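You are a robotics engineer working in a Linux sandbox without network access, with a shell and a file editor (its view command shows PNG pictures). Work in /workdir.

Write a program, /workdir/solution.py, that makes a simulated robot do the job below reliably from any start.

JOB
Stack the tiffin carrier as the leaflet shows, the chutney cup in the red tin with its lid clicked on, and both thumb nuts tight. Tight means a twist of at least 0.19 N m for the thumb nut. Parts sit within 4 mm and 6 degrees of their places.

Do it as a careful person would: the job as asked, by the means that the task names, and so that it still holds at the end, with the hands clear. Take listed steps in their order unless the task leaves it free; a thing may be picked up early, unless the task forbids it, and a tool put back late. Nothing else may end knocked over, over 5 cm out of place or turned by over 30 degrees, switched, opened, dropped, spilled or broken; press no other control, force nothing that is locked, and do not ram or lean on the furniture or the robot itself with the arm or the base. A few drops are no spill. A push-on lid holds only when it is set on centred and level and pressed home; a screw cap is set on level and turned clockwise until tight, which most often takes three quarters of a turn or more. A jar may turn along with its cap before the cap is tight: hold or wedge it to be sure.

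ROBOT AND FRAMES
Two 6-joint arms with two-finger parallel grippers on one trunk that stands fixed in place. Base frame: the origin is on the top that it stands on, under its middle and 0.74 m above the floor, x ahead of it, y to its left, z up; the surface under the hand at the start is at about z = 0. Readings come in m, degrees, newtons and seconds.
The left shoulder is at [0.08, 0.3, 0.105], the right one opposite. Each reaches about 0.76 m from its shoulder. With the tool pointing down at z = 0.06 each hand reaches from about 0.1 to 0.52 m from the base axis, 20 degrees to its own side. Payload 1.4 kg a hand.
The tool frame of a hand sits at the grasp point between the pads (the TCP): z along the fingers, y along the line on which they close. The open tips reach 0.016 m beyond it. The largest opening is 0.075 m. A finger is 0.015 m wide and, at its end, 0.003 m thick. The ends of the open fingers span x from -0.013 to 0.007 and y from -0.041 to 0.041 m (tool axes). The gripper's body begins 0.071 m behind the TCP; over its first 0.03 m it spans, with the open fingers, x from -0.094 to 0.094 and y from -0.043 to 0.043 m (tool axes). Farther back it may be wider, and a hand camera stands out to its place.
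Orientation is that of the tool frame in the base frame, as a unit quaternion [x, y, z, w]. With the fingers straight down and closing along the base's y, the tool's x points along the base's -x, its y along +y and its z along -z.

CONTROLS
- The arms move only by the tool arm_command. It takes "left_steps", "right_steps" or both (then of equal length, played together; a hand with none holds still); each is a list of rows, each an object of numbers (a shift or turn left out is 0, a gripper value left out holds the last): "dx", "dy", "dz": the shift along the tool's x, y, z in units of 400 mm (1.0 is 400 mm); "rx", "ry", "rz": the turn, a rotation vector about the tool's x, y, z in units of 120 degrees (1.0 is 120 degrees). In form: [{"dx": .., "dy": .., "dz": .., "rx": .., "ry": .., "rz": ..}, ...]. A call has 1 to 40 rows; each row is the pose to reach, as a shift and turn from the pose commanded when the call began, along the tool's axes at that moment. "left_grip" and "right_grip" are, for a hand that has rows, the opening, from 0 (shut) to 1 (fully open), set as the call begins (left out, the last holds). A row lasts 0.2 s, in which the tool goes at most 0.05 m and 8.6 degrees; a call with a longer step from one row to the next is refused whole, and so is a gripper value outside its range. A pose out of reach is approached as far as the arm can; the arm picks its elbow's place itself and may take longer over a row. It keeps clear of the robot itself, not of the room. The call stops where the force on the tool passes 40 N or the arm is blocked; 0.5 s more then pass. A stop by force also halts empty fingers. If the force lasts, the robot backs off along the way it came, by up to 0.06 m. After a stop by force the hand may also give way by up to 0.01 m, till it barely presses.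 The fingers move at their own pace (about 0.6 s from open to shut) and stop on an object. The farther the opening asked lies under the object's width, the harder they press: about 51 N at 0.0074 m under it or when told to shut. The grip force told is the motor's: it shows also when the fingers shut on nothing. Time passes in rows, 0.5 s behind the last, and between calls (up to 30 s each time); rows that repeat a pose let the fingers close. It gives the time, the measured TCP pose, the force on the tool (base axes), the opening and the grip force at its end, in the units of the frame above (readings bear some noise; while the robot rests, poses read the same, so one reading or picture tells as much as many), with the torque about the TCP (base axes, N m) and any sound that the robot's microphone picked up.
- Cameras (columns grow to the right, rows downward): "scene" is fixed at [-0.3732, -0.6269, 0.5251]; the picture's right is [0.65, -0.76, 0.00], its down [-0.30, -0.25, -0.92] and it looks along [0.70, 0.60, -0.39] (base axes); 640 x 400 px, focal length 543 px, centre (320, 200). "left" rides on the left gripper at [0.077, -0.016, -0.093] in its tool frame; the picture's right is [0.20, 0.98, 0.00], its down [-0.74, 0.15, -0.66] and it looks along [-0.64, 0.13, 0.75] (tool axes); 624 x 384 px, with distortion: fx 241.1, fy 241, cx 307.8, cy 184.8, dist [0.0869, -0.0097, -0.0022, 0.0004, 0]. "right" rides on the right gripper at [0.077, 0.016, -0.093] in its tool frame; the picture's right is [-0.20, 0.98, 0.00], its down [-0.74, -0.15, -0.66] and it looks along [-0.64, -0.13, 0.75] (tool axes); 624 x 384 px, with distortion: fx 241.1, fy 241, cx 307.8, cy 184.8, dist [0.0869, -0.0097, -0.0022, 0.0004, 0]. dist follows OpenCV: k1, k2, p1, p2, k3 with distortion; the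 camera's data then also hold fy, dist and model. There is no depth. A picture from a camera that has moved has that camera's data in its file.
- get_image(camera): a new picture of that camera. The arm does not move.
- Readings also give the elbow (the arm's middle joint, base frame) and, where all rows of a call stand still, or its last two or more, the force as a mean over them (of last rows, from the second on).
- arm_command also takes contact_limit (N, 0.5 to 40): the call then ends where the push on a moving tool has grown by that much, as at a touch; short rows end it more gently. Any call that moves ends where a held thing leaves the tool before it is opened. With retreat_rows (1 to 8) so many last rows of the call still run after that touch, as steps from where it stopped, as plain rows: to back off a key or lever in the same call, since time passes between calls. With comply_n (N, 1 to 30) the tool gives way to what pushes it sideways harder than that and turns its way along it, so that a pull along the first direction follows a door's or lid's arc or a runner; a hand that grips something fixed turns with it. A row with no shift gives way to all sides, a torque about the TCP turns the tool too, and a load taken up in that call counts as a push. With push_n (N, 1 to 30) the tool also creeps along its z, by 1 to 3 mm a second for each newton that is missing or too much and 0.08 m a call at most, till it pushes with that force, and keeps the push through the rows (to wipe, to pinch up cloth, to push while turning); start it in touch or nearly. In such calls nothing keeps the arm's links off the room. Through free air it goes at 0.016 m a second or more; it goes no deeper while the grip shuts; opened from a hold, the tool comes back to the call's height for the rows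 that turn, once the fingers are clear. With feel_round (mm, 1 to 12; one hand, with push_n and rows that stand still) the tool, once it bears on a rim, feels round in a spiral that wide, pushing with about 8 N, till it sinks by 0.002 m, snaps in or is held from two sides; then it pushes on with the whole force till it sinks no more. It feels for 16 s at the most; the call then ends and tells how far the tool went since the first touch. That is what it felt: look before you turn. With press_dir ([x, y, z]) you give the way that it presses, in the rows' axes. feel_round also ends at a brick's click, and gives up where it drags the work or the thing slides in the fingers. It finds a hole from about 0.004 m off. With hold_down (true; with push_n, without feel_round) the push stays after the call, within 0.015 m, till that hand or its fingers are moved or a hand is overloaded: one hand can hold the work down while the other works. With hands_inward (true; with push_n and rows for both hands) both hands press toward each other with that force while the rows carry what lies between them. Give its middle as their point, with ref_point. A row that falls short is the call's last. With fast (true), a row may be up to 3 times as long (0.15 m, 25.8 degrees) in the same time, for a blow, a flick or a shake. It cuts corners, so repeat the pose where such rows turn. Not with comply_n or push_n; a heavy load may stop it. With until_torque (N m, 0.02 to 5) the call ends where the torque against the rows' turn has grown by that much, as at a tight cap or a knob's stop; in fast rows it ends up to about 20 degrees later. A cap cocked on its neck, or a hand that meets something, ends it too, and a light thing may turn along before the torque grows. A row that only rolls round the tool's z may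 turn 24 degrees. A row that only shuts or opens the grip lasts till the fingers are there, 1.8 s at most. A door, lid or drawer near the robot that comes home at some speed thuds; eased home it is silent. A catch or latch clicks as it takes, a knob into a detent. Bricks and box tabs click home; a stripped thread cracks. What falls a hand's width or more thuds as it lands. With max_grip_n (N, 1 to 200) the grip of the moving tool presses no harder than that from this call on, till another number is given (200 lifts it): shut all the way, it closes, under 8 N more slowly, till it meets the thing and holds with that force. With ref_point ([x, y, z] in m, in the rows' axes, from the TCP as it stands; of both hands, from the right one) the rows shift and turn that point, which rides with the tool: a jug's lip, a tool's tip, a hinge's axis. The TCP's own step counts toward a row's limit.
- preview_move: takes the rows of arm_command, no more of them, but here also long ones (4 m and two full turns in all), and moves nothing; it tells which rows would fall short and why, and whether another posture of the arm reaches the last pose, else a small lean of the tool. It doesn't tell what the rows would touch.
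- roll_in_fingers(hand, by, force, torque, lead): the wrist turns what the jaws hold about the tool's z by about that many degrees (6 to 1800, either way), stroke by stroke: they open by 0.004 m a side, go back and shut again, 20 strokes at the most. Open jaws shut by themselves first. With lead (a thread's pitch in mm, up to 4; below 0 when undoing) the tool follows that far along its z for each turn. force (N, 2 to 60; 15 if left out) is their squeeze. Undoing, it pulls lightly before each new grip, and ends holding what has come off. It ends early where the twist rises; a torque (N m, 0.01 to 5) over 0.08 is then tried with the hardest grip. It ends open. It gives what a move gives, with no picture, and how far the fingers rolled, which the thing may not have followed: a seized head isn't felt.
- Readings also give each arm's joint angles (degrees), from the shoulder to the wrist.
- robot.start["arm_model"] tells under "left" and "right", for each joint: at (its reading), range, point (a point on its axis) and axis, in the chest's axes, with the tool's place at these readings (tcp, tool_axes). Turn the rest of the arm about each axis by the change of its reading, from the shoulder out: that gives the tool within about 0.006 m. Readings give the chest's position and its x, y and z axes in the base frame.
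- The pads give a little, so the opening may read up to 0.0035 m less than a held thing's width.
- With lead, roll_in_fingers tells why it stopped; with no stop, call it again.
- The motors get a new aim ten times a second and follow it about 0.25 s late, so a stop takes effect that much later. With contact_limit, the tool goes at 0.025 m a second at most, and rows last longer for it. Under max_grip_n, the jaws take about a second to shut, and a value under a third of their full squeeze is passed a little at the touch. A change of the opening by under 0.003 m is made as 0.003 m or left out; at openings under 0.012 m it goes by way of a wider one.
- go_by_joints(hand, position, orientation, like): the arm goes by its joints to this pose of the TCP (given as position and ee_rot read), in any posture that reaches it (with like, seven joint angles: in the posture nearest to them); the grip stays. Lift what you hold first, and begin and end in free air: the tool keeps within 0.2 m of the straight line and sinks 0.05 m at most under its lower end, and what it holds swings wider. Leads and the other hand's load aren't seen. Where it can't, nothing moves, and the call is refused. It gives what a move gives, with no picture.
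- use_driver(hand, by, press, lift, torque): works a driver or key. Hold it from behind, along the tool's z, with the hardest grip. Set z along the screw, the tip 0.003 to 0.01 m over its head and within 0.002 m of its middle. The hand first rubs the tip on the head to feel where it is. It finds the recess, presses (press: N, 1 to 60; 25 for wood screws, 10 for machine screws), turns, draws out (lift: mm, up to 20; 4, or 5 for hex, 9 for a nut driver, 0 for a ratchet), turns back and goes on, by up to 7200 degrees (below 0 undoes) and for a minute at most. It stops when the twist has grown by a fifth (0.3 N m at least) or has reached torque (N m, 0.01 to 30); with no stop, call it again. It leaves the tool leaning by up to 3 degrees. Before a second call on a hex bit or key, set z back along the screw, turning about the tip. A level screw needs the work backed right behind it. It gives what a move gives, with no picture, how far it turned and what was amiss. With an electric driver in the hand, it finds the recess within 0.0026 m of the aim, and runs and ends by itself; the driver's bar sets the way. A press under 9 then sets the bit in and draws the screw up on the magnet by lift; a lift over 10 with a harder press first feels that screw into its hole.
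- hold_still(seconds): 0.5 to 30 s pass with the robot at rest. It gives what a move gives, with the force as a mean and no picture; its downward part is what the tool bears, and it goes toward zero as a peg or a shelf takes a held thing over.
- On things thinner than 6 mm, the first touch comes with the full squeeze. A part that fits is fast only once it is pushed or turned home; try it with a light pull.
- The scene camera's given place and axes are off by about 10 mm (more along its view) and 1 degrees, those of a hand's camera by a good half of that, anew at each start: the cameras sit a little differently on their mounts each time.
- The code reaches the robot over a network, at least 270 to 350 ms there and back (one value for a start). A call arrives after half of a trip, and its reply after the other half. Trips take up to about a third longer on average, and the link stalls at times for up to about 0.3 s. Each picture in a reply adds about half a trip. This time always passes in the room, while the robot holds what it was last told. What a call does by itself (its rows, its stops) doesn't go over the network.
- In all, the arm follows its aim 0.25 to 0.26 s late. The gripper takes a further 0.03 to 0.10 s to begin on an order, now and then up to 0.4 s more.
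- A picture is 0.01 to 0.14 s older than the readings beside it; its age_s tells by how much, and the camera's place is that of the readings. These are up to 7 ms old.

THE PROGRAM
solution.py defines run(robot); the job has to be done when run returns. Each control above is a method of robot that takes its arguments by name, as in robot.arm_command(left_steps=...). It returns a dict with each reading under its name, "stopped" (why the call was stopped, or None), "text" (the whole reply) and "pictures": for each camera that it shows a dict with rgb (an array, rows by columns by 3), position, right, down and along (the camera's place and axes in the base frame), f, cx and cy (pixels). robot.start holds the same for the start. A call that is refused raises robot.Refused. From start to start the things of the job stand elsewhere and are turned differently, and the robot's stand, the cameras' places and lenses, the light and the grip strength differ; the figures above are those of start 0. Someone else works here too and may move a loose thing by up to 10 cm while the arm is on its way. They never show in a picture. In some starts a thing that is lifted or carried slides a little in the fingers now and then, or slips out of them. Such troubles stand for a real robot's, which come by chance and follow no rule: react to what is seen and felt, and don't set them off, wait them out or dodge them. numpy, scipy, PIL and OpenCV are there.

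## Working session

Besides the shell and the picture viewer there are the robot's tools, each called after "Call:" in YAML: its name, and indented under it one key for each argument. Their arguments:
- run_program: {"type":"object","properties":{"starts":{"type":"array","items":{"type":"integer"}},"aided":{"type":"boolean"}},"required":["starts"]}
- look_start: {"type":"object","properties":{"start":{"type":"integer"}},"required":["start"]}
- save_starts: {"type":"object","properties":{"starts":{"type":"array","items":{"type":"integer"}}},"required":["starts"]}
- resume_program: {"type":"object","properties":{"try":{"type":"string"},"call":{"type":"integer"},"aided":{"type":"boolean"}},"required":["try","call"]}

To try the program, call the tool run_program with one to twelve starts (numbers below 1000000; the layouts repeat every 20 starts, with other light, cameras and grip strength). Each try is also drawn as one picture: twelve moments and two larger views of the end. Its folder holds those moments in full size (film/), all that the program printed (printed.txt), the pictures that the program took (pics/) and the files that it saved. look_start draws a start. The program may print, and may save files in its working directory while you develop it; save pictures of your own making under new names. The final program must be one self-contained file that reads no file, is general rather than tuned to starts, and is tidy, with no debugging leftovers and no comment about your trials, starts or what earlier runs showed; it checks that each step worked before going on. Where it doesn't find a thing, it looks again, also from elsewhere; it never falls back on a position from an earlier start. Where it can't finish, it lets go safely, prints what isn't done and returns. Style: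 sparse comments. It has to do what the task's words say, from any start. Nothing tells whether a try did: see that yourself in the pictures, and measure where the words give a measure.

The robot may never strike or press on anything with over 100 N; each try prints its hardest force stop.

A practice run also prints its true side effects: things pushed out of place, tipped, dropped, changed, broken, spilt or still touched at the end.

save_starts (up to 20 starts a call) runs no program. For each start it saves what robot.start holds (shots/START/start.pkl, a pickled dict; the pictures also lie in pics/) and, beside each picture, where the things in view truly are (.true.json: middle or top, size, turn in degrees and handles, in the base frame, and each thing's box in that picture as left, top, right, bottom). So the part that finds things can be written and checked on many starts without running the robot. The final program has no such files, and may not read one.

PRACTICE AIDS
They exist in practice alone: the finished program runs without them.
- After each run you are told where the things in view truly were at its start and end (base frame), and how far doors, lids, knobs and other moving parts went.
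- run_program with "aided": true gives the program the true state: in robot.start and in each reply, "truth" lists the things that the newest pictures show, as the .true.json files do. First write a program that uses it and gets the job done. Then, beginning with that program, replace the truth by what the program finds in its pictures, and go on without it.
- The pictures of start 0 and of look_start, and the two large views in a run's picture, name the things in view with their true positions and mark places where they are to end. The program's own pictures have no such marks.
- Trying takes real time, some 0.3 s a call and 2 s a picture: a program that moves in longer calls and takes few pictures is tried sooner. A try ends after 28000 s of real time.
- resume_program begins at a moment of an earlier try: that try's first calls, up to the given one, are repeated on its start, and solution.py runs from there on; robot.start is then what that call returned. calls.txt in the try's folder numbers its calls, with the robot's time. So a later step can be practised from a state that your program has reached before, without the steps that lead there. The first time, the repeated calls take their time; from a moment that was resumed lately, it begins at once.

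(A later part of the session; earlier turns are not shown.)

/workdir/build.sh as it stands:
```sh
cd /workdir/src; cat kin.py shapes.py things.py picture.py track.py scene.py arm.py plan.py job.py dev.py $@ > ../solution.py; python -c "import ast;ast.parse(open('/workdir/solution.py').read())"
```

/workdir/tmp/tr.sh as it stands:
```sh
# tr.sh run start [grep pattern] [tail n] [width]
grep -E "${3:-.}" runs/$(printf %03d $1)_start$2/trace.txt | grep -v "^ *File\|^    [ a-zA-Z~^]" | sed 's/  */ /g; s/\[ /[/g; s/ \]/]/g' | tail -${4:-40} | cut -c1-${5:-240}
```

```bash
cd /workdir && export OMP_NUM_THREADS=1 && sh build.sh && sed -n 1,200p tmp/sim.py | cut -c1-260
```

```text
# own kinematic toy world with ray-cast pictures: closed-loop test of control flow. sim.py layout first_step last_step [event...]
exec(open('tmp/lib.py').read());use('kin','shapes','things','picture','track','scene','arm','plan','job','dev')
LAY=pickle.load(open('tmp/layouts.pkl','rb'));PROBE=0
COL={'green':(60,150,70),'blue':(50,90,200),'yellow':(220,190,40),'red':(200,45,40),'orange':(235,130,30),'brass':(190,160,60),'steel':(170,172,175),None:(45,45,48)}
def cast(shape,o,d):
    t=np.full(len(d),np.inf);N=np.zeros((len(d),3))
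    def put(tt,ok,n):
        ok=ok&(tt>.005)&(tt<t);t[ok]=tt[ok];N[ok]=n[ok] if n.ndim==2 else n
    with np.errstate(all='ignore'):
        for back,R,r,lo,hi in shape.tubes:
            p=apply(back,o);v=d@back[:3,:3].T
            for z in(lo,hi):
                tt=(z-p[2])/v[:,2];q=np.hypot(p[0]+tt*v[:,0],p[1]+tt*v[:,1]);put(tt,(q<R)&(q>=r),back[2,:3])
            a=(v[:,:2]**2).sum(1);b=v[:,:2]@p[:2]
            for rr,s in((R,-1),(r,1)):
                if rr:
                    tt=(-b+s*np.sqrt(b*b-a*(p[:2]@p[:2]-rr*rr)))/a;h=p+tt[:,None]*v;put(tt,(h[:,2]>lo)&(h[:,2]<hi),(h*(1,1,0)/rr)@back[:3,:3])
        for P in shape.hulls:
            rate=d@P[:,:3].T;tt=-(P[:,:3]@o+P[:,3])/rate;e=np.where(rate<0,tt,-np.inf);put(e.max(1),e.max(1)<np.where(rate>=0,tt,np.inf).min(1),P[e.argmax(1),:3])
    return t,N
class Body:pass
class Sim:
    Refused=KeyError
    def __init__(s,l,seed=0):
        s.rng=rng=np.random.default_rng(seed);s.start=start=pickle.load(open(f'shots/{l}/start.pkl','rb'));s.r={k:v for k,v in start.items() if k!='pictures'};s.r.update(text='',stopped=None)
        s.aim={h:read_pose(h,start) for h in SIDES};s.t=0;s.sc=sc=Scene(start);s.steps=leaflet(sc);nuts=list(sc.nuts);s.rays={};s.events=[];s.held={};s.since=0;s.snapped=False
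        for h,H in sc.hands.items():
            H.linkage.correct(rng.normal(size=11)*np.sqrt(np.diag(sc.tracker.cov)[H.linkage.slots])*.7);H.camera.correct(rng.normal(size=6)*spread_of(2,4,.3,.3))
            L=H.lens;u=np.dstack(np.meshgrid(np.arange(624.),np.arange(384.))).reshape(-1,1,2)
            x=cv2.undistortPoints(u,np.array([[L.focal[0],0,L.centre[0]],[0,L.focal[1],L.centre[1]],[0,0,1]]),np.array(L.dist))[:,0];x=np.c_[x,np.ones(len(x))];s.rays[h]=x/norm(x,axis=1,keepdims=True)
        for t in LAY[l]:
            t=LAY[l][t] if isinstance(t,(str,int)) else t
            n=TN.get(t['name'],t['name'].replace('tiffin tin','tin'));th=nuts.pop(0) if n=='thumb nut' else next((x for x in sc.things if x.name==n),None)
            if th:th.local=standing(*t['centre'][:2],th.floor,t['yaw']);th.known=True
        for tube in[(.0109,0,.0,.0044)][:0]:pass
        for n in sc.nuts:n.shape.tubes[0]=(np.eye(4),NUT_RADIUS,.003,.004,NUT_HEIGHT);n.shape.tubes[1]=(np.eye(4),.0073,.004,0,.004)
        sc.cup.shape.tube(.021,0,0,.001);sc.frame.shape.tube(.055,0,0,.004)
        for e,g in zip(EARS,(-1,1)):sc.frame.shape.block((min(g*.059,g*.0777),-.0114,0),(max(g*.059,g*.0777),.0114,.004))
    def get_image(s,camera):
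        sc=s.sc;H=sc.hands[camera];C=H.camera.pose();o=C[:3,3];d=s.rays[camera]@C[:3,:3].T
        with np.errstate(all='ignore'):t=np.where(d[:,2]<0,(.002-o[2])/d[:,2],9.)
        p=o+t[:,None]*d;rgb=np.outer(1+.04*np.sin(p[:,1]*300+3*np.sin(p[:,0]*25)),(120,105,90.))
        for shape,T,c,R in[(x.shape,x.pose(),(0,0,x.height/2),np.hypot(x.height/2,.08 if x.eared else x.radius)+.003) for x in sc.things]+[(hand_shape(h,s.r[h+'_opening']),G.tool.pose(),(-.03,0,-.1),.15) for h,G in sc.hands.items()]:
            v=apply(T,c)-o;k=np.flatnonzero(d@v>np.sqrt(v@v-R*R)) if v@v>R*R else np.arange(len(d))
            if not len(k):continue
            tt,N=cast(shape,apply(inv(T),o),d[k]@T[:3,:3]);ok=tt<t[k];N=N[ok]@T[:3,:3].T;N*=-np.sign((N*d[k[ok]]).sum(1))[:,None];k=k[ok];t[k]=tt[ok]
            z=(o[2]+t[k]*d[k,2]-T[2,3])*(shape.colour is not None)
            rgb[k]=np.outer((.55+.4*N@unit((.3,.2,1)))*(.85+4*z.clip(0,.05)),COL[shape.colour])
        rgb=cv2.GaussianBlur(rgb.reshape(384,624,3),(0,0),.7)+s.rng.normal(size=(384,624,3))*2;s.t+=1
        Cn=read_pose(camera,s.r)@H.mount
        return dict(text='',truth=s.truth(),pictures={camera:dict(s.start['pictures'][camera],rgb=rgb.clip(0,255).astype(np.uint8),position=Cn[:3,3],right=Cn[:3,0],down=Cn[:3,1],along=Cn[:3,2])})
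    def truth(s):return[dict(name='thumb nut' if 'nut' in x.name else x.name,centre=x.pose()[:3,3],foot_top_z=(x.pose()[2,3],0),yaw=yaw_of(x.pose()),tilt=round(tilt_of(x.pose()))) for x in s.sc.things]
    def go_by_joints(s,hand,**k):s.aim[hand]=read_pose(hand,s.r);return dict(s.r,time_s=s.t)
    def between(s,h,o):
        T=s.sc.hands[h].tool.pose();g=np.array([(x,y,z) for y in np.arange(-o/2,o/2,.0004) for x in(-.004,0,.004) for z in(.004,.009,.014)]).reshape(-1,3)
        for x in s.sc.things:
            if x is not s.sc.frame and len(g) and norm(x.pose()[:3,3]-T[:3,3])<.1:
                y=g[x.shape.distance(apply(inv(x.pose())@T,g))<=1e-4,1]
                if len(y):return x,(y.max()+y.min())/2,s.step(x).hold.width+.0005
        return None,0,0
    def step(s,x):
        c=[t for t in s.steps if t.thing is x][0]
        if c.thread:c.x=ROD*np.sign((inv(s.sc.frame.pose())@x.pose())[0,3])
        return c
    def land(s,x):
        st=s.step(x);b,z=st.offsets()
        if b.max()<.008 and z.max()<st.mouth+.02 and(st.base.parent or st.base is s.sc.frame):x.reset(st.base,st.nearest_seat(),FLOOR)
        else:
            T=x.pose();rest=min(x.rests,key=lambda r:abs(tilt_of(r)-tilt_of(T)));yaw=yaw_of(T@inv(rest)) if tilt_of(rest)==0 else deg(np.arctan2(T[0,2],-T[1,2]))
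            x.reset(None,standing(*T[:2,3],TRAY,yaw)@rest,FLOOR);say('SIM landed',x.name,est(x))
    def arm_command(s,**k):
        stopped=None;heard='';sc=s.sc
        for h in SIDES:
            if h+'_steps' not in k:continue
            H=sc.hands[h];rows=k[h+'_steps'];n=len(rows);assert 1<=n<=40;q=inverse(h,read_pose(h,s.r));A=s.aim[h]
            if h+'_grip' in k:
                o=k[h+'_grip']*.075;x=s.held.get(h)
                if x and o>s.r[h+'_opening']:
                    del s.held[h]
                    if x.held():s.land(x)
                elif not x and o<s.r[h+'_opening']:
                    x,y,w=s.between(h,s.r[h+'_opening'])
                    if x and w>o:
                        s.held[h]=x;s.since=0
                        if not(s.step(x).thread and x.parent is sc.frame):x.reset(H.tool,shift(0,-y,0)@inv(H.tool.pose())@x.pose(),FLOOR)
                        s.r[h+'_opening']=w
                if h not in s.held:s.r[h+'_opening']=o
                s.r[h+'_grip_force']=20*(h in s.held)
            for row in rows:
                v=np.array([row.get(c,0) for c in('dx','dy','dz','rx','ry','rz')]);T=A@twist(v*np.repeat([.4,rad(120)],3));a=inverse(h,T);assert np.isfinite(a).all()
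                load=burden(h,q);lag=LAG+LAG_BY_LOAD*np.abs(load);a=a+SAG_BY_LOAD*load;q=np.clip(q,a-lag,a+lag);before=H.tool.pose();H.linkage.move_to(q);s.aim[h]=T;x=s.held.get(h)
                if x and x.parent is sc.frame:
                    x.local[2,3]+=yaw_of(H.tool.pose()@inv(before))/360*.001
                    if x.local[2,3]<NUT_SEAT:
                        x.local[2,3]=NUT_SEAT
                        if 'until_torque' in k:stopped='the torque grew';break
                elif x:
                    st=s.step(x);b,z=st.offsets();low=st.seat if b.max()<.003 or(b.max()<.008 and z.mean()<st.mouth-.002) else st.mouth if b.max()<.008 else TRAY-st.base.pose()[2,3]
                    if z.mean()<low and tilt_of(x.pose())<15:x.local=inv(H.tool.pose())@raised(x.pose(),low-z.mean())
                if not x and s.r[h+'_opening']==0 and sc.cap.parent and norm(apply(H.tool.pose(),FINGERTIP)-apply(sc.cap.pose(),(0,0,0)))<.008 and not s.snapped:heard='snap';s.snapped=True
                B=Arm.balls(ARMS[h],q,s.r[h+'_opening'],False);room=sc.room(B[None],[t for t in sc.things if t is x]).min()
                if room<-.004 and s.r[h+'_opening']:s.bumps=min(getattr(s,'bumps',0),room);say('SIM bump',h,round(room*1000))
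            T=forward(h,q);s.r[h+'_position']=T[:3,3];s.r[h+'_ee_rot']=Rotation.from_matrix(T[:3,:3]).as_quat();s.since+=h in s.held
            for e in s.events[:1]:
                if e(s,h):s.events.pop(0);stopped=getattr(s,'stop',None);s.stop=None
        s.t+=.2*n+.8
        return dict(s.r,time_s=s.t,stopped=stopped,heard=heard)
def drop(after,rest=0,dx=.03,dy=.03,yaw=40,z=TRAY,tilt=0):
    def e(s,h):
        x=s.held.get(h)
        if x and x.held() and s.since>=after:
            del s.held[h];s.r[h+'_opening']=0;s.r[h+'_grip_force']=20;s.stop='the held thing left the tool'
            if rest is None:s.land(x)
            else:x.reset(None,standing(*(x.pose()[:2,3]+(dx,dy)),z,yaw)@turn('x',tilt)@x.rests[rest],FLOOR)
            say('SIM dropped',x.name,est(x));return True
    return e
def move(name,dx,dy,yaw=0,near=.16):
    def e(s,h):
        x=next(t for t in s.sc.things if t.name==name)
        if JOB.scene.homes and norm((s.sc.hands[h].tool.pose()-x.pose())[:2,3])<near:x.local=shift(dx,dy,0)@x.local@turn('z',yaw);say('SIM moved',name,est(x));return True
    return e
def snapshot(tag):say('SNAP',tag)
def scenario(l,first,last,events=(),seed=0,survey=True):
    global LG,JOB,ARMS
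    TRACE.clear();FITS.clear();DOTS.clear();t0=time.time();S=Sim(l,seed);ARMS={h:Arm(S,S.sc,h) for h in SIDES};LG=Logger(S);JOB=job=Job(LG)
    for st,mine in list(zip(S.steps,job.steps))[:first]:
        st.thing.reset(st.base,shift(st.x,0,st.seat),FLOOR);mine.thing.reset(mine.base,shift(st.x,0,st.seat),spread_of(1,.7,.7,1));mine.thing.known=True;mine.thing.votes[0]=99
    if first:job.scene.frame.reset(None,S.sc.frame.pose(),spread_of(2,.3,.4,2));job.scene.frame.known=True;job.scene.frame.votes[0]=99
    try:
        if first:
            for t,m in zip(S.sc.things,job.scene.things):
                if not m.known:m.reset(None,t.pose(),spread_of(2,1,.4,2));m.known=True;m.votes[0]=99
            for a in job.arms:a.play(line(a.q,a.rest,.03),WIDEST);job.look(a,job.scene.loose());a.grip(0);job.look(a,job.scene.loose())
            job.scene.fence()
        else:job.survey()
        S.events=list(events)
        for st in job.steps[first:last]:say('SNAP',st.thing.name);job.persist(job.put,st)
        if last>10:job.persist(job.fasten,job.steps[-2:])
        job.persist(job.withdraw)
    except Exception:print('  !',repr(sys.exception()),[f'{f.name}:{f.lineno}' for f in traceback.extract_tb(sys.exception().__traceback__)[1:]])
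    import re
    notes=[re.sub(r'\[ +','[',re.sub(' +',' ',x.split(None,2)[2]))[:90] for x in TRACE if any(w in x for w in('setback','SIM','refound','relay')) and 'bump' not in x]
    print(f'L{l} {first}-{last} sim {S.t:.0f}s cpu {time.time()-t0:.0f}s bump {getattr(S,"bumps",0)*1000:.0f} placed',[int(S.step(st.thing).seated()) for st in S.steps[first:last]],*['\n     '+n for n in notes[:14]],flush=True)
    d=f'runs/999_start{seed}';os.makedirs(d,exist_ok=True);os.chdir(d);LG.save();os.chdir('/workdir')
if __name__=='__main__':
    for a in sys.argv[1:]:eval('scenario('+a+')')
```

```bash
cd /workdir && export OMP_NUM_THREADS=1 && (timeout 550 python tmp/sim.py "1,4,8,[],1" "3,0,1,[move('green tin',.06,.05,20)],2" "4,2,3,[drop(70,None)],3" > tmp/o1.txt 2>&1 & timeout 550 python tmp/sim.py "0,0,11,[],4" > tmp/o2.txt 2>&1; wait); cat tmp/o1.txt tmp/o2.txt | cut -c1-220
```

```text
L1 4-8 sim 341s cpu 112s bump 0 placed [1, 1, 1, 1]
L3 0-1 sim 212s cpu 49s bump 0 placed [1] 
     SIM moved green tin [505. -432. 4. -64. 0.] 
     refound green tin [506. -430. 4. -65. 0.] [505, -432, 4, 0, -64, 0] 
     setback the green tin has been moved
L4 2-3 sim 111s cpu 26s bump 0 placed [1]
0] 
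     relay chutney cup [np.float64(1.59), np.float64(inf)] 
     SIM landed chutney cup [460.5 79.4 25.8 -31.2 90. ] 
     refound chutney cup [459.8 79.3 24.6 -32. 90.1] [461, 79, 26, 0, -31, 90] 
     relay chutney cup [np.float64(4.89), np.float64(5.09)] 
     SIM landed chutney cup [460.3 79.8 25.8 -30.1 90. ] 
     relay chutney cup [np.float64(4.88), np.float64(5.69)] 
     SIM landed chutney cup [460.2 79.7 25.8 -30. 90. ] 
     relay chutney cup [np.float64(4.88), np.float64(5.75)] 
     SIM landed chutney cup [460.2 79.6 25.8 -29.9 90. ] 
     setback no hand can take the chutney cup to its place 
     refound chutney cup [460. 80. 25.6 -30.5 90.7] [460, 80, 26, 0, -30, 90]
L0 0-11 sim 1544s cpu 337s bump -4 placed [1, 1, 1, 1, 1, 1, 1, 1, 1, 1] 
     setback the cup's lid doesn't click
```

```bash
cd /workdir && ps aux | grep -c "sim.py"; ps aux | grep sim.py | head -3 | cut -c1-200; sh tmp/tr.sh 999 4 'pressed|setback|SNAP|bump' 60 160
```

```text
1
agent     5929  0.0  0.0   4320  2668 ?        S    07:33   0:00 grep sim.py
 33 96.2 SNAP green tin
 73 187.2 SNAP blue tin
 121 302.2 SNAP yellow tin
 161 391.4 SNAP red tin
 198 472.4 SNAP chutney cup
 233 542.6 SNAP cup lid
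 270 620.6 pressed 30 
 278 639.4 pressed 42 
 286 658.4 pressed 58 
 290 663.6 setback the cup's lid doesn't click
 327 731.6 pressed 30 
 331 736.6 SNAP tiffin lid
 369 822.0 SNAP handle
 405 891.8 SNAP first thumb nut
 436 968.6 SNAP second thumb nut
 660 1521.0 SIM bump left -4
```

```bash
cd /workdir && sh tmp/tr.sh 999 4 '.' 22 200
```

```text
 607 1408.0 note twisted l 0.12 110.0 h 202.6 [444, 21, 203, 0, 162, 0] F[-0.3 0.2 -0.5] Tz 0.00 o 25.9 g 20 frame [378, 21, 0, 0, 180, 0]
 612 1419.6 note twisted l 0.12 165.0 h 202.4 [444, 21, 203, 0, 162, 0] F[-0.3 0.2 -0.5] Tz 0.00 o 25.9 g 20 frame [378, 21, 0, 0, 180, 0]
 617 1431.2 note twisted l 0.12 220.0 h 202.2 [444, 21, 203, 0, 162, 0] F[-0.3 0.2 -0.5] Tz 0.00 o 25.9 g 20 frame [378, 21, 0, 0, 180, 0]
 622 1442.8 short the torque grew
 623 1442.8 note twisted l 0.12 253.2 the torque grew h 202.1 [444, 21, 203, 0, 162, 0] F[-0.3 0.2 -0.5] Tz 0.00 o 25.9 g 20 frame [378, 21, 0, 0, 180, 0]
 627 1449.4 play r [46. -2. 96. 39. -17. -17.] err [0. 0.15 0.1 0.3 -0. 0.] s [0 0 0 0 0 0] mm [-0.7 -0.7 -2.4] bias [-0. 0.14 0.11 0.31 0.07 -0.05]
 628 1450.8 play r [46. -2. 96. 39. -17. -17.] err [0. 0.04 0.04 0.09 -0. 0.] s [0 0 0 0 0 0] mm [-0.2 -0.2 -0.8] bias [-0.01 0.04 0.04 0.1 0.02 -0.02]
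 630 1457.2 note twisted r 0.12 55.0 h 202.9 [312, 21, 203, 0, -14, 0] F[0.4 -0.3 0.5] Tz -0.01 o 25.9 g 20 frame [378, 21, 0, 0, 180, 0]
 635 1468.8 note twisted r 0.12 110.0 h 202.7 [312, 21, 203, 0, -14, 0] F[0.4 -0.3 0.5] Tz -0.01 o 25.9 g 20 frame [378, 21, 0, 0, 180, 0]
 640 1480.4 note twisted r 0.12 165.0 h 202.5 [312, 21, 203, 0, -14, 0] F[0.4 -0.3 0.5] Tz -0.01 o 25.9 g 20 frame [378, 21, 0, 0, 180, 0]
 645 1492.0 short the torque grew
 646 1492.0 note twisted r 0.12 195.6 the torque grew h 202.4 [312, 21, 203, 0, -14, 0] F[0.4 -0.3 0.5] Tz -0.01 o 25.9 g 20 frame [378, 21, 0, 0, 180, 0]
 651 1505.4 short the torque grew
 652 1505.4 note twisted l 0.25 0.0 the torque grew h 202.2 [444, 21, 202, 0, 162, 0] F[-0.3 0.2 -0.5] Tz 0.00 o 25.9 g 20 frame [378, 21, 0, 0, 180, 0]
 657 1519.0 short the torque grew
 658 1519.0 note twisted r 0.25 1.8 the torque grew h 202.4 [312, 21, 202, 0, -14, 0] F[0.4 -0.3 0.5] Tz -0.01 o 25.9 g 20 frame [378, 21, 0, 0, 180, 0]
 660 1521.0 SIM bump left -4
 664 1525.6 wound l h 202.1 [444, 21, 202, 0, 162, 0] F[-0.3 0.2 -0.5] Tz 0.00 o 38.0 g 0 r h 202.4 [312, 21, 202, 0, -14, 0] F[0.4 -0.3 0.5] Tz -0.01 o 38.0 g 0 | frame [378.2 20.4 0.4 -0.2 0.1] [378
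 665 1529.0 play l [-25. 10. 74. 52. 33. 31.] err [-0. 0.05 0.03 0.09 0. -0.] s [0 0 0 0 0 0] mm [-0.2 0.1 -0.8] bias [0. 0.05 0.03 0.09 0.02 0.]
 666 1530.4 play r [56. -8. 94. 44. 12. 8.] err [0. 0.01 0.01 0.03 -0. -0.] s [0 0 0 0 0 0] mm [-0.1 -0.1 -0.3] bias [-0.02 0.01 0.01 0.03 -0.02 0.]
 667 1538.0 play r [-40. -25. 85. 82. -0. -0.] err [-0.02 0.01 0.01 0.03 -0.02 0.] s [0 0 0 0 0 0] mm [-0.1 0.1 -0.2] bias [-0.02 0.01 0.01 0.03 -0.02 0.]
 668 1544.4 play l [40. -25. 85. 82. 0. 0.] err [0. 0.05 0.03 0.09 0.02 0.] s [0 0 0 0 0 0] mm [-0.1 -0.2 -0.5] bias [0. 0.05 0.03 0.09 0.02 0.]
```

Call:
run_program:
  starts: [0,12,1,3]
  aided: true

```text
start 0: the program ran to its end; ended at 3163 s after 1270 calls; force stops 0; side effects: none; picture: runs/019_start0/film.png
truly, at the start (base frame, m): tiffin frame middle [0.378, 0.021, 0.106], turned 180.0 degrees; green tiffin tin middle [0.446, -0.367, 0.028], turned -85.0 degrees; blue tiffin tin middle [0.285, 0.329, 0.028], turned -75.0 degrees; yellow tiffin tin middle [0.297, -0.162, 0.028], turned -76.0 degrees; red tiffin tin middle [0.442, 0.32, 0.028], turned -84.0 degrees; chutney cup middle [0.465, 0.185, 0.016], turned -90.0 degrees; tiffin lid middle [0.442, -0.189, 0.017], turned -93.0 degrees; tiffin handle middle [0.322, -0.357, 0.025], turned -61.0 degrees; chutney cup lid middle [0.385, 0.185, 0.009], turned -90.0 degrees; thumb nut middle [0.324, 0.152, 0.011], turned 136.0 degrees; thumb nut middle [0.263, 0.185, 0.011], turned -90.0 degrees; small tiffin tray middle [0.37, 0.275, 0.006], turned -90.0 degrees; large tiffin tray middle [0.372, -0.278, 0.006], turned -89.0 degrees; tiffin leaflet middle [0.638, 0.314, 0.133], turned -90.0 degrees
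truly, at the end (base frame, m): tiffin frame middle [0.34, -0.038, 0.106], turned 142.0 degrees; green tiffin tin middle [0.34, -0.037, 0.029], turned -39.0 degrees; blue tiffin tin middle [0.339, -0.037, 0.071], turned 140.0 degrees; yellow tiffin tin middle [0.339, -0.037, 0.113], turned -39.0 degrees; red tiffin tin middle [0.34, -0.037, 0.155], turned 140.0 degrees; tiffin lid middle [0.339, -0.037, 0.186], turned -39.0 degrees; tiffin handle middle [0.339, -0.037, 0.219], turned -39.0 degrees; thumb nut middle [0.392, -0.079, 0.209], turned 15.0 degrees; large tiffin tray middle [0.373, -0.289, 0.006], turned -88.0 degrees; small tiffin tray middle [0.37, 0.275, 0.006], turned -90.0 degrees; roti cloth middle [0.206, 0.731, 0.013], its own corners [[0.13, 0.736, 0.001], [0.206, 0.778, 0.001], [0.332, 0.782, 0.001], [0.219, 0.68, 0.001]], 30% lying open
Stopped, since the first thumb nut can't be found. Not done: tightening the nuts.

start 12: the program ran to its end; ended at 1090 s after 490 calls; force stops 0; side effects: none; picture: runs/019_start12/film.png
truly, at the start (base frame, m): tiffin frame middle [0.322, -0.092, 0.106], turned -31.0 degrees; green tiffin tin middle [0.442, -0.47, 0.028], turned -86.0 degrees; blue tiffin tin middle [0.298, 0.22, 0.028], turned -95.0 degrees; yellow tiffin tin middle [0.298, -0.292, 0.028], turned -93.0 degrees; red tiffin tin middle [0.442, 0.22, 0.028], turned -84.0 degrees; chutney cup middle [0.45, 0.076, 0.016], turned -162.0 degrees; tiffin lid middle [0.442, -0.292, 0.017], turned -94.0 degrees; tiffin handle middle [0.144, -0.37, 0.021], turned -96.0 degrees; chutney cup lid middle [0.385, 0.085, 0.009], turned -90.0 degrees; thumb nut middle [0.32, 0.085, 0.011], turned -90.0 degrees; thumb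 nut middle [0.278, 0.061, 0.011], turned 82.0 degrees; large tiffin tray middle [0.37, -0.38, 0.006], turned -90.0 degrees; small tiffin tray middle [0.37, 0.175, 0.006], turned -90.0 degrees; tiffin leaflet middle [0.642, 0.195, 0.133], turned -88.0 degrees; roti cloth middle [0.206, 0.631, 0.013], its own corners [[0.13, 0.636, 0.001], [0.206, 0.678, 0.001], [0.332, 0.682, 0.001], [0.219, 0.58, 0.001]], 30% lying open
truly, at the end (base frame, m): tiffin frame middle [0.322, -0.089, 0.106], turned -32.0 degrees; green tiffin tin middle [0.324, -0.089, 0.029], turned -31.0 degrees; blue tiffin tin middle [0.324, -0.09, 0.071], turned -32.0 degrees; yellow tiffin tin middle [0.322, -0.088, 0.113], turned -32.0 degrees; red tiffin tin middle [0.324, -0.088, 0.155], turned -32.0 degrees; tiffin lid middle [0.322, -0.088, 0.186], turned -31.0 degrees; tiffin handle middle [0.144, -0.37, 0.021], turned -96.0 degrees; thumb nut middle [0.32, 0.085, 0.011], turned -90.0 degrees; thumb nut middle [0.278, 0.061, 0.011], turned 82.0 degrees; large tiffin tray middle [0.37, -0.38, 0.006], turned -90.0 degrees; roti cloth middle [0.206, 0.631, 0.013], its own corners [[0.13, 0.636, 0.001], [0.206, 0.678, 0.001], [0.332, 0.682, 0.001], [0.219, 0.58, 0.001]], 30% lying open; small tiffin tray middle [0.37, 0.175, 0.006], turned -90.0 degrees
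Stopped, since a hand couldn't follow its way. Not done: setting the handle in place, setting the first thumb nut in place, setting the second thumb nut in place, tightening the nuts.

start 1: the program ran to its end; ended at 1791 s after 691 calls; force stops 0; side effects: none; picture: runs/019_start1/film.png
truly, at the start (base frame, m): tiffin frame middle [0.428, -0.07, 0.106], turned 178.0 degrees; green tiffin tin middle [0.433, -0.465, 0.028], turned -89.0 degrees; blue tiffin tin middle [0.298, 0.22, 0.028], turned -95.0 degrees; yellow tiffin tin middle [0.298, -0.28, 0.028], turned -96.0 degrees; red tiffin tin middle [0.442, 0.22, 0.028], turned -84.0 degrees; chutney cup middle [0.465, 0.085, 0.016], turned -90.0 degrees; tiffin lid middle [0.442, -0.287, 0.017], turned -97.0 degrees; tiffin handle middle [0.29, -0.458, 0.025], turned -85.0 degrees; chutney cup lid middle [0.385, 0.085, 0.009], turned -90.0 degrees; thumb nut middle [0.32, 0.085, 0.011], turned -90.0 degrees; thumb nut middle [0.277, 0.073, 0.011], turned -172.0 degrees; large tiffin tray middle [0.366, -0.371, 0.006], turned -93.0 degrees; small tiffin tray middle [0.37, 0.175, 0.006], turned -90.0 degrees; tiffin leaflet middle [0.638, 0.248, 0.133], turned -91.0 degrees; roti cloth middle [0.206, 0.631, 0.013], its own corners [[0.13, 0.636, 0.001], [0.206, 0.678, 0.001], [0.332, 0.682, 0.001], [0.219, 0.58, 0.001]], 30% lying open
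truly, at the end (base frame, m): tiffin frame middle [0.427, -0.07, 0.106], turned 178.0 degrees; green tiffin tin middle [0.429, -0.069, 0.029], turned -2.0 degrees; blue tiffin tin middle [0.429, -0.071, 0.071], turned 178.0 degrees; yellow tiffin tin middle [0.428, -0.07, 0.113], turned -3.0 degrees; red tiffin tin middle [0.426, -0.069, 0.155], turned 178.0 degrees; tiffin lid middle [0.426, -0.07, 0.186], turned -2.0 degrees; tiffin handle middle [0.428, -0.069, 0.219], turned -2.0 degrees; thumb nut middle [0.361, -0.068, 0.215], turned -63.0 degrees; thumb nut middle [0.27, 0.026, 0.013], turned -176.0 degrees; large tiffin tray middle [0.366, -0.371, 0.006], turned -93.0 degrees; roti cloth middle [0.206, 0.631, 0.013], its own corners [[0.13, 0.636, 0.001], [0.206, 0.678, 0.001], [0.332, 0.682, 0.001], [0.219, 0.58, 0.001]], 30% lying open; small tiffin tray middle [0.37, 0.175, 0.006], turned -90.0 degrees
Stopped, since the second thumb nut can't be found. Not done: setting the second thumb nut in place, tightening the nuts.

start 3: the program ran to its end; ended at 2430 s after 883 calls; force stops 0; side effects: none; picture: runs/019_start3/film.png
truly, at the start (base frame, m): tiffin frame middle [0.356, -0.091, 0.106], turned -85.0 degrees; green tiffin tin middle [0.445, -0.482, 0.028], turned -84.0 degrees; blue tiffin tin middle [0.296, 0.21, 0.028], turned -98.0 degrees; yellow tiffin tin middle [0.296, -0.308, 0.028], turned -91.0 degrees; red tiffin tin middle [0.439, 0.203, 0.028], turned -87.0 degrees; chutney cup middle [0.455, 0.067, 0.016], turned -93.0 degrees; tiffin lid middle [0.434, -0.275, 0.017], turned 81.0 degrees; tiffin handle middle [0.301, -0.486, 0.025], turned -80.0 degrees; chutney cup lid middle [0.375, 0.071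, 0.009], turned -93.0 degrees; thumb nut middle [0.31, 0.074, 0.011], turned -93.0 degrees; thumb nut middle [0.253, 0.077, 0.011], turned -93.0 degrees; large tiffin tray middle [0.37, -0.394, 0.006], turned -88.0 degrees; small tiffin tray middle [0.365, 0.162, 0.006], turned -93.0 degrees; tiffin leaflet middle [0.64, 0.22, 0.133], turned -90.0 degrees; roti cloth middle [0.206, 0.631, 0.013], its own corners [[0.13, 0.636, 0.001], [0.206, 0.678, 0.001], [0.332, 0.682, 0.001], [0.219, 0.58, 0.001]], 30% lying open
truly, at the end (base frame, m): tiffin frame middle [0.462, -0.027, 0.114], turned 163.0 degrees; green tiffin tin middle [0.461, -0.014, 0.038], turned 163.0 degrees; blue tiffin tin middle [0.461, -0.021, 0.08], turned 163.0 degrees; yellow tiffin tin middle [0.462, -0.029, 0.121], turned 163.0 degrees; red tiffin tin middle [0.462, -0.036, 0.162], turned 163.0 degrees; tiffin lid middle [0.464, -0.039, 0.193], turned -17.0 degrees; large tiffin tray middle [0.37, -0.394, 0.006], turned -88.0 degrees; roti cloth middle [0.206, 0.631, 0.013], its own corners [[0.13, 0.636, 0.001], [0.206, 0.678, 0.001], [0.332, 0.682, 0.001], [0.219, 0.58, 0.001]], 30% lying open; small tiffin tray middle [0.4, 0.146, 0.006], turned -89.0 degrees
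Stopped, since the first thumb nut can't be found. Not done: tightening the nuts.
```

```bash
cd /workdir && ls runs | tail -8 && cat tmp/sum.py | head -30 && python tmp/sum.py 019 2>&1 | cut -c1-200 | head -120
```

```text
999_start1
999_start2
999_start3
999_start4
999_start5
999_start6
999_start7
999_start8
# sum.py run [starts] : one line per step
import sys,glob,re
for d in sorted(glob.glob(f'runs/{int(sys.argv[1]):03d}_start*')):
    if len(sys.argv)>2 and d.split('start')[1] not in sys.argv[2].split(','):continue
    L=[l for l in open(d+'/trace.txt').read().split('\n') if re.match(r' *\d+ +[\d.]+ ',l)];print('==',d)
    idx=[i for i,l in enumerate(L) if ' SNAP ' in l]+[len(L)]
    for a,b in zip(idx,idx[1:]):
        S=L[a:b];c=lambda w:sum(w in l for l in S);t=lambda l:float(l.split()[1])
        g=[l for l in S if ' grasp ' in l];ins=[l for l in S if ' inspect ' in l];f=lambda s:re.sub(r'\[ +','[',re.sub(' +',' ',s)).replace(' ]',']')
        extra=[f(l.split(None,2)[2])[:70] for l in S if any(w in l for w in(' setback ',' TEXT ',' refound ',' unseen ',' short ','seated False',' note '))]
        print(f"{L[a].split('SNAP ')[1]:22s}{t(S[-1])-t(S[0]):4.0f}s",g[-1].split()[3][0] if g else '-',f"insp{c(' inspect ')} van{c(' vantage ')} jump{c(' jump ')} miss{c(' miss ')}",'g',f(re.search(r'off (\[.*?\])',g[-1])[1]) if g else '',f(re.search(r'rel (\[.*?\])',ins[-1])[1]) if ins else '',*extra)
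== runs/019_start0
green tin 37           144s r insp11 van3 jump0 miss2 g [-0.2 -0.3 1.1 -0. -0. 0.1] [-0.4 1.9 2.7 0.4 0.4 0.5] setback no free way for the left arm setback no free way for the left arm setback no free
blue tin 91            186s l insp23 van3 jump5 miss6 g [0.5 0.5 0.3 -0.1 0. 0.2] [-0.6 0.3 45.2 -0. 0.1 -0.2]
yellow tin 181         113s r insp10 van4 jump0 miss11 g [0.7 -1.1 -0.6 0.2 0.4 -0.1] [-0.9 0.5 87.6 0.6 0.3 0.6]
red tin 226            100s l insp10 van2 jump0 miss0 g [-0.8 -0.4 -1.3 0. -0.2 -0.] [-0.8 -0.1 130.1 0.2 -0.2 -0.9]
chutney cup 272         76s l insp8 van2 jump3 miss2 g [-2.6 0. -1.5 -0.1 -0.3 -0.] [1. -0.7 7.5 0.6 1. -0.2]
cup lid 310            129s l insp11 van2 jump2 miss11 g [0.7 0.9 0.5 0.2 -0.1 -0.2] [0.2 1. 17.1 -0.6 -0.2 -0.2] TEXT heard: snap
tiffin lid 369         137s r insp9 van4 jump1 miss5 g [-0.6 0.9 0.5 -0.2 0. -0.2] [0.9 0.7 170.8 0.2 -0.4 -0.5] short stopped in row 7 (right hand): the held thing left the tool; the setback it slipp
handle 430             116s r insp14 van2 jump4 miss2 g [1.1 -0.9 -1. 0.1 0.5 -0.] [0.6 0.8 195.8 -0.5 -1.1 0.1]
first thumb nut 487    250s l insp23 van6 jump6 miss11 g [0.4 -1.2 0.8 0.3 0.2 0.1] [0.4 0.4 208.3 2.9 -1. -89.6] setback the fingers didn't get the first thumb nut setback the fingers didn't get the 
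second thumb nut 607   127s l insp15 van4 jump0 miss8 g [-0.1 1. -0.4 0.2 -0.1 -0.] [-2.5 0.1 206.8 -3.5 1. -59.8] unseen second thumb nut 0 unseen second thumb nut 0 note first stroke 60.0
tightening the nuts 6691647s r insp21 van81 jump6 miss174 g [-1.1 -0.6 0.2 -0.1 -0.2 0.2] [-2.6 -9.3 212. -0.9 5.2 -0.3] note sweeps [(-0.066, np.float64(-5.0), np.float64(-60.0), 50), (0.066 note twi
== runs/019_start1
green tin 33           118s r insp8 van2 jump0 miss0 g [0.1 -0.6 0.3 0.3 0.1 -0.2] [-0. 2.2 5.5 0.2 0.1 0.2]
blue tin 76            171s l insp20 van4 jump0 miss1 g [0.5 -0.3 -0.4 0.2 0.1 0.] [0.2 0.3 46.9 0.4 0.7 0.3]
yellow tin 151         113s r insp10 van2 jump1 miss0 g [0.6 1. -0.5 -0.4 0.1 0.1] [-0. -1.6 88.7 -0. -0.6 -1.3]
red tin 197             98s l insp8 van2 jump0 miss0 g [1.1 -0. 0. 0.2 0.1 0.1] [0.3 -0.6 128.9 -0.1 -0.5 -1.3]
chutney cup 239        106s r insp8 van2 jump0 miss3 g [0.2 -0.3 0.1 -0.2 0. 0.3] [-0.1 -0.1 8.4 -0.2 1.1 -0.] unseen chutney cup 0 unseen chutney cup 0
cup lid 282            115s r insp9 van2 jump0 miss0 g [-0.3 -1.5 0.5 0.4 0. 0.] [0.4 0.6 17.3 -0.3 -0.6 0.2] TEXT heard: snap
tiffin lid 333          87s r insp10 van2 jump0 miss1 g [-0.2 -0.4 0.8 -0.1 -0.1 -0.] [1.2 0.2 172.6 0.1 -0.2 0.1]
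handle 376              71s r insp8 van2 jump1 miss1 g [-0.4 -0.5 -0.5 -0.3 0.5 0.1] [0.1 -0.2 196.7 0.5 -0.1 -0.5]
first thumb nut 412    300s l insp40 van7 jump1 miss6 g [0.1 -0.7 0.7 0.3 0.2 -0.] [0.6 0.1 208.4 0.1 -0.9 -64.6] setback the first thumb nut doesn't go in note first stroke 65.0
second thumb nut 555   506s r insp0 van52 jump1 miss5 g [-0.7 -0.3 0.7 -0.1 -0.2 0.3]  short stopped in row 7 (right hand): the held thing left the tool; the setback it slipped out of the fingers
== runs/019_start12
green tin 33           136s r insp11 van2 jump0 miss0 g [0.7 -0.9 -0.3 0.2 -0.1 0.1] [0.2 1. 6.3 -0.1 0.3 0.]
blue tin 84            109s l insp9 van2 jump1 miss4 g [-0.6 0.4 -0.1 0.3 0.1 0.3] [0.9 -1. 47.7 -0.5 0.1 0.]
yellow tin 127         114s r insp11 van2 jump0 miss0 g [1. 0.4 0.1 -0.1 0. -0.2] [0.1 -0.4 89.6 0.3 -0.2 -0.2]
red tin 176            112s l insp11 van2 jump1 miss2 g [0.1 -1.6 -0. -0.1 0.2 -0.1] [0.9 0.6 131.6 -0.5 0.2 0.5]
chutney cup 227        208s r insp28 van4 jump0 miss0 g [-0.8 0.1 -0.7 -0.1 -0.1 0.2] [1.7 -0.5 8.3 0. 1.5 -0.2] unseen chutney cup 0 unseen chutney cup 0 unseen chutney cup 0
cup lid 330            122s l insp11 van2 jump0 miss0 g [0.3 1.9 1. -0.3 0.1 0.1] [1.7 -0. 17.2 0.7 -0.4 0.1] TEXT heard: snap
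tiffin lid 386          92s r insp7 van2 jump0 miss0 g [0.5 -1. 0.9 0. 0.3 0.1] [1.2 -0.9 173. 0.2 0.1 0.]
handle 426              91s - insp0 van0 jump0 miss0 g   short out of reach, approached as far as the arm can: row 4 (row 4: th short out of reach, approached as far as the arm can: row 1 (row 1: th s
== runs/019_start3
green tin 33           106s r insp7 van2 jump1 miss0 g [-0.3 0.6 -0.2 0. 0.1 0.] [1. -1.6 3.1 -0.3 0.1 0.1]
blue tin 70            117s l insp10 van2 jump1 miss0 g [-0.1 -1.4 1. 0.2 0.1 -0.] [1.5 -0.2 45.7 -0.2 0.1 0.1]
yellow tin 118          98s r insp9 van2 jump1 miss2 g [0.7 -0.9 -0.1 0.1 0.1 0.2] [0.4 -0.7 88.1 -0.5 -0.3 0.1]
red tin 160            115s l insp9 van2 jump0 miss0 g [-0.2 -0.3 0.3 0.3 -0.1 -0.2] [-0.3 0.7 130.3 -0.1 0.1 0.1]
chutney cup 205         80s r insp7 van3 jump1 miss0 g [-0.2 -1.7 2.1 0.3 0.1 0.] [-0.3 0.8 7.7 0.9 1.3 -0.2]
cup lid 241            138s r insp13 van3 jump0 miss1 g [-0.8 -0.1 -0.1 0.2 0.2 0.3] [1. 0.1 17.6 -0.9 -0.5 -0.1] TEXT heard: snap
tiffin lid 307          88s r insp8 van2 jump0 miss0 g [-0. -1.4 -0.5 0. -0.1 0.3] [1.4 0.4 172.6 0.5 0.2 -0.]
handle 346              98s r insp11 van2 jump2 miss0 g [0.2 0.5 -0.8 -0.1 0.2 0.3] [-1.4 -0.5 198.6 -1.2 -0.4 0.1]
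first thumb nut 395     89s l insp7 van2 jump0 miss0 g [-0.1 0.3 -0.7 0. 0. 0.2] [-0.8 0.8 207.9 -0.1 1.9 -75.2] note first stroke 74.99999999999999
second thumb nut 432   197s r insp23 van7 jump0 miss2 g [-1. -0.7 0.2 -0. -0.2 0.] [0.1 0.2 208. 1.9 0.3 -80.3] setback the second thumb nut doesn't go in note first stroke 80.0
tightening the nuts 5251201s l insp15 van88 jump1 miss167 g [0.4 -0.9 -0.3 0. -0. -0.] [-3.6 18.2 257.6 -12.4 -3.5 0.6] note sweeps [(-0.066, np.float64(-5.0), np.float64(-110.0), 55), (0.06 short out
```

```bash
cd /workdir && ls -la --time-style=full-iso runs/019_start*/trace.txt runs/019_start*/film.png | awk '{print $7,$9}'; cat tmp/tr.sh; sh tmp/tr.sh 019 0 'note|wound|setback|short|TEXT|SNAP tight' 400 230 | awk '$1>=660' | head -90
```

```text
00:00:00.000000000 runs/019_start0/film.png
11:04:00.630655494 runs/019_start0/trace.txt
00:00:00.000000000 runs/019_start1/film.png
08:58:58.495330553 runs/019_start1/trace.txt
00:00:00.000000000 runs/019_start12/film.png
08:29:15.399288814 runs/019_start12/trace.txt
00:00:00.000000000 runs/019_start3/film.png
09:47:21.943546289 runs/019_start3/trace.txt
# tr.sh run start [grep pattern] [tail n] [width]
grep -E "${3:-.}" runs/$(printf %03d $1)_start$2/trace.txt | grep -v "^ *File\|^    [ a-zA-Z~^]" | sed 's/  */ /g; s/\[ /[/g; s/ \]/]/g' | tail -${4:-40} | cut -c1-${5:-240}tmp/tr.sh: line 2: printf: 019: invalid octal number
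grep: runs/001_start0/trace.txt: No such file or directory
```

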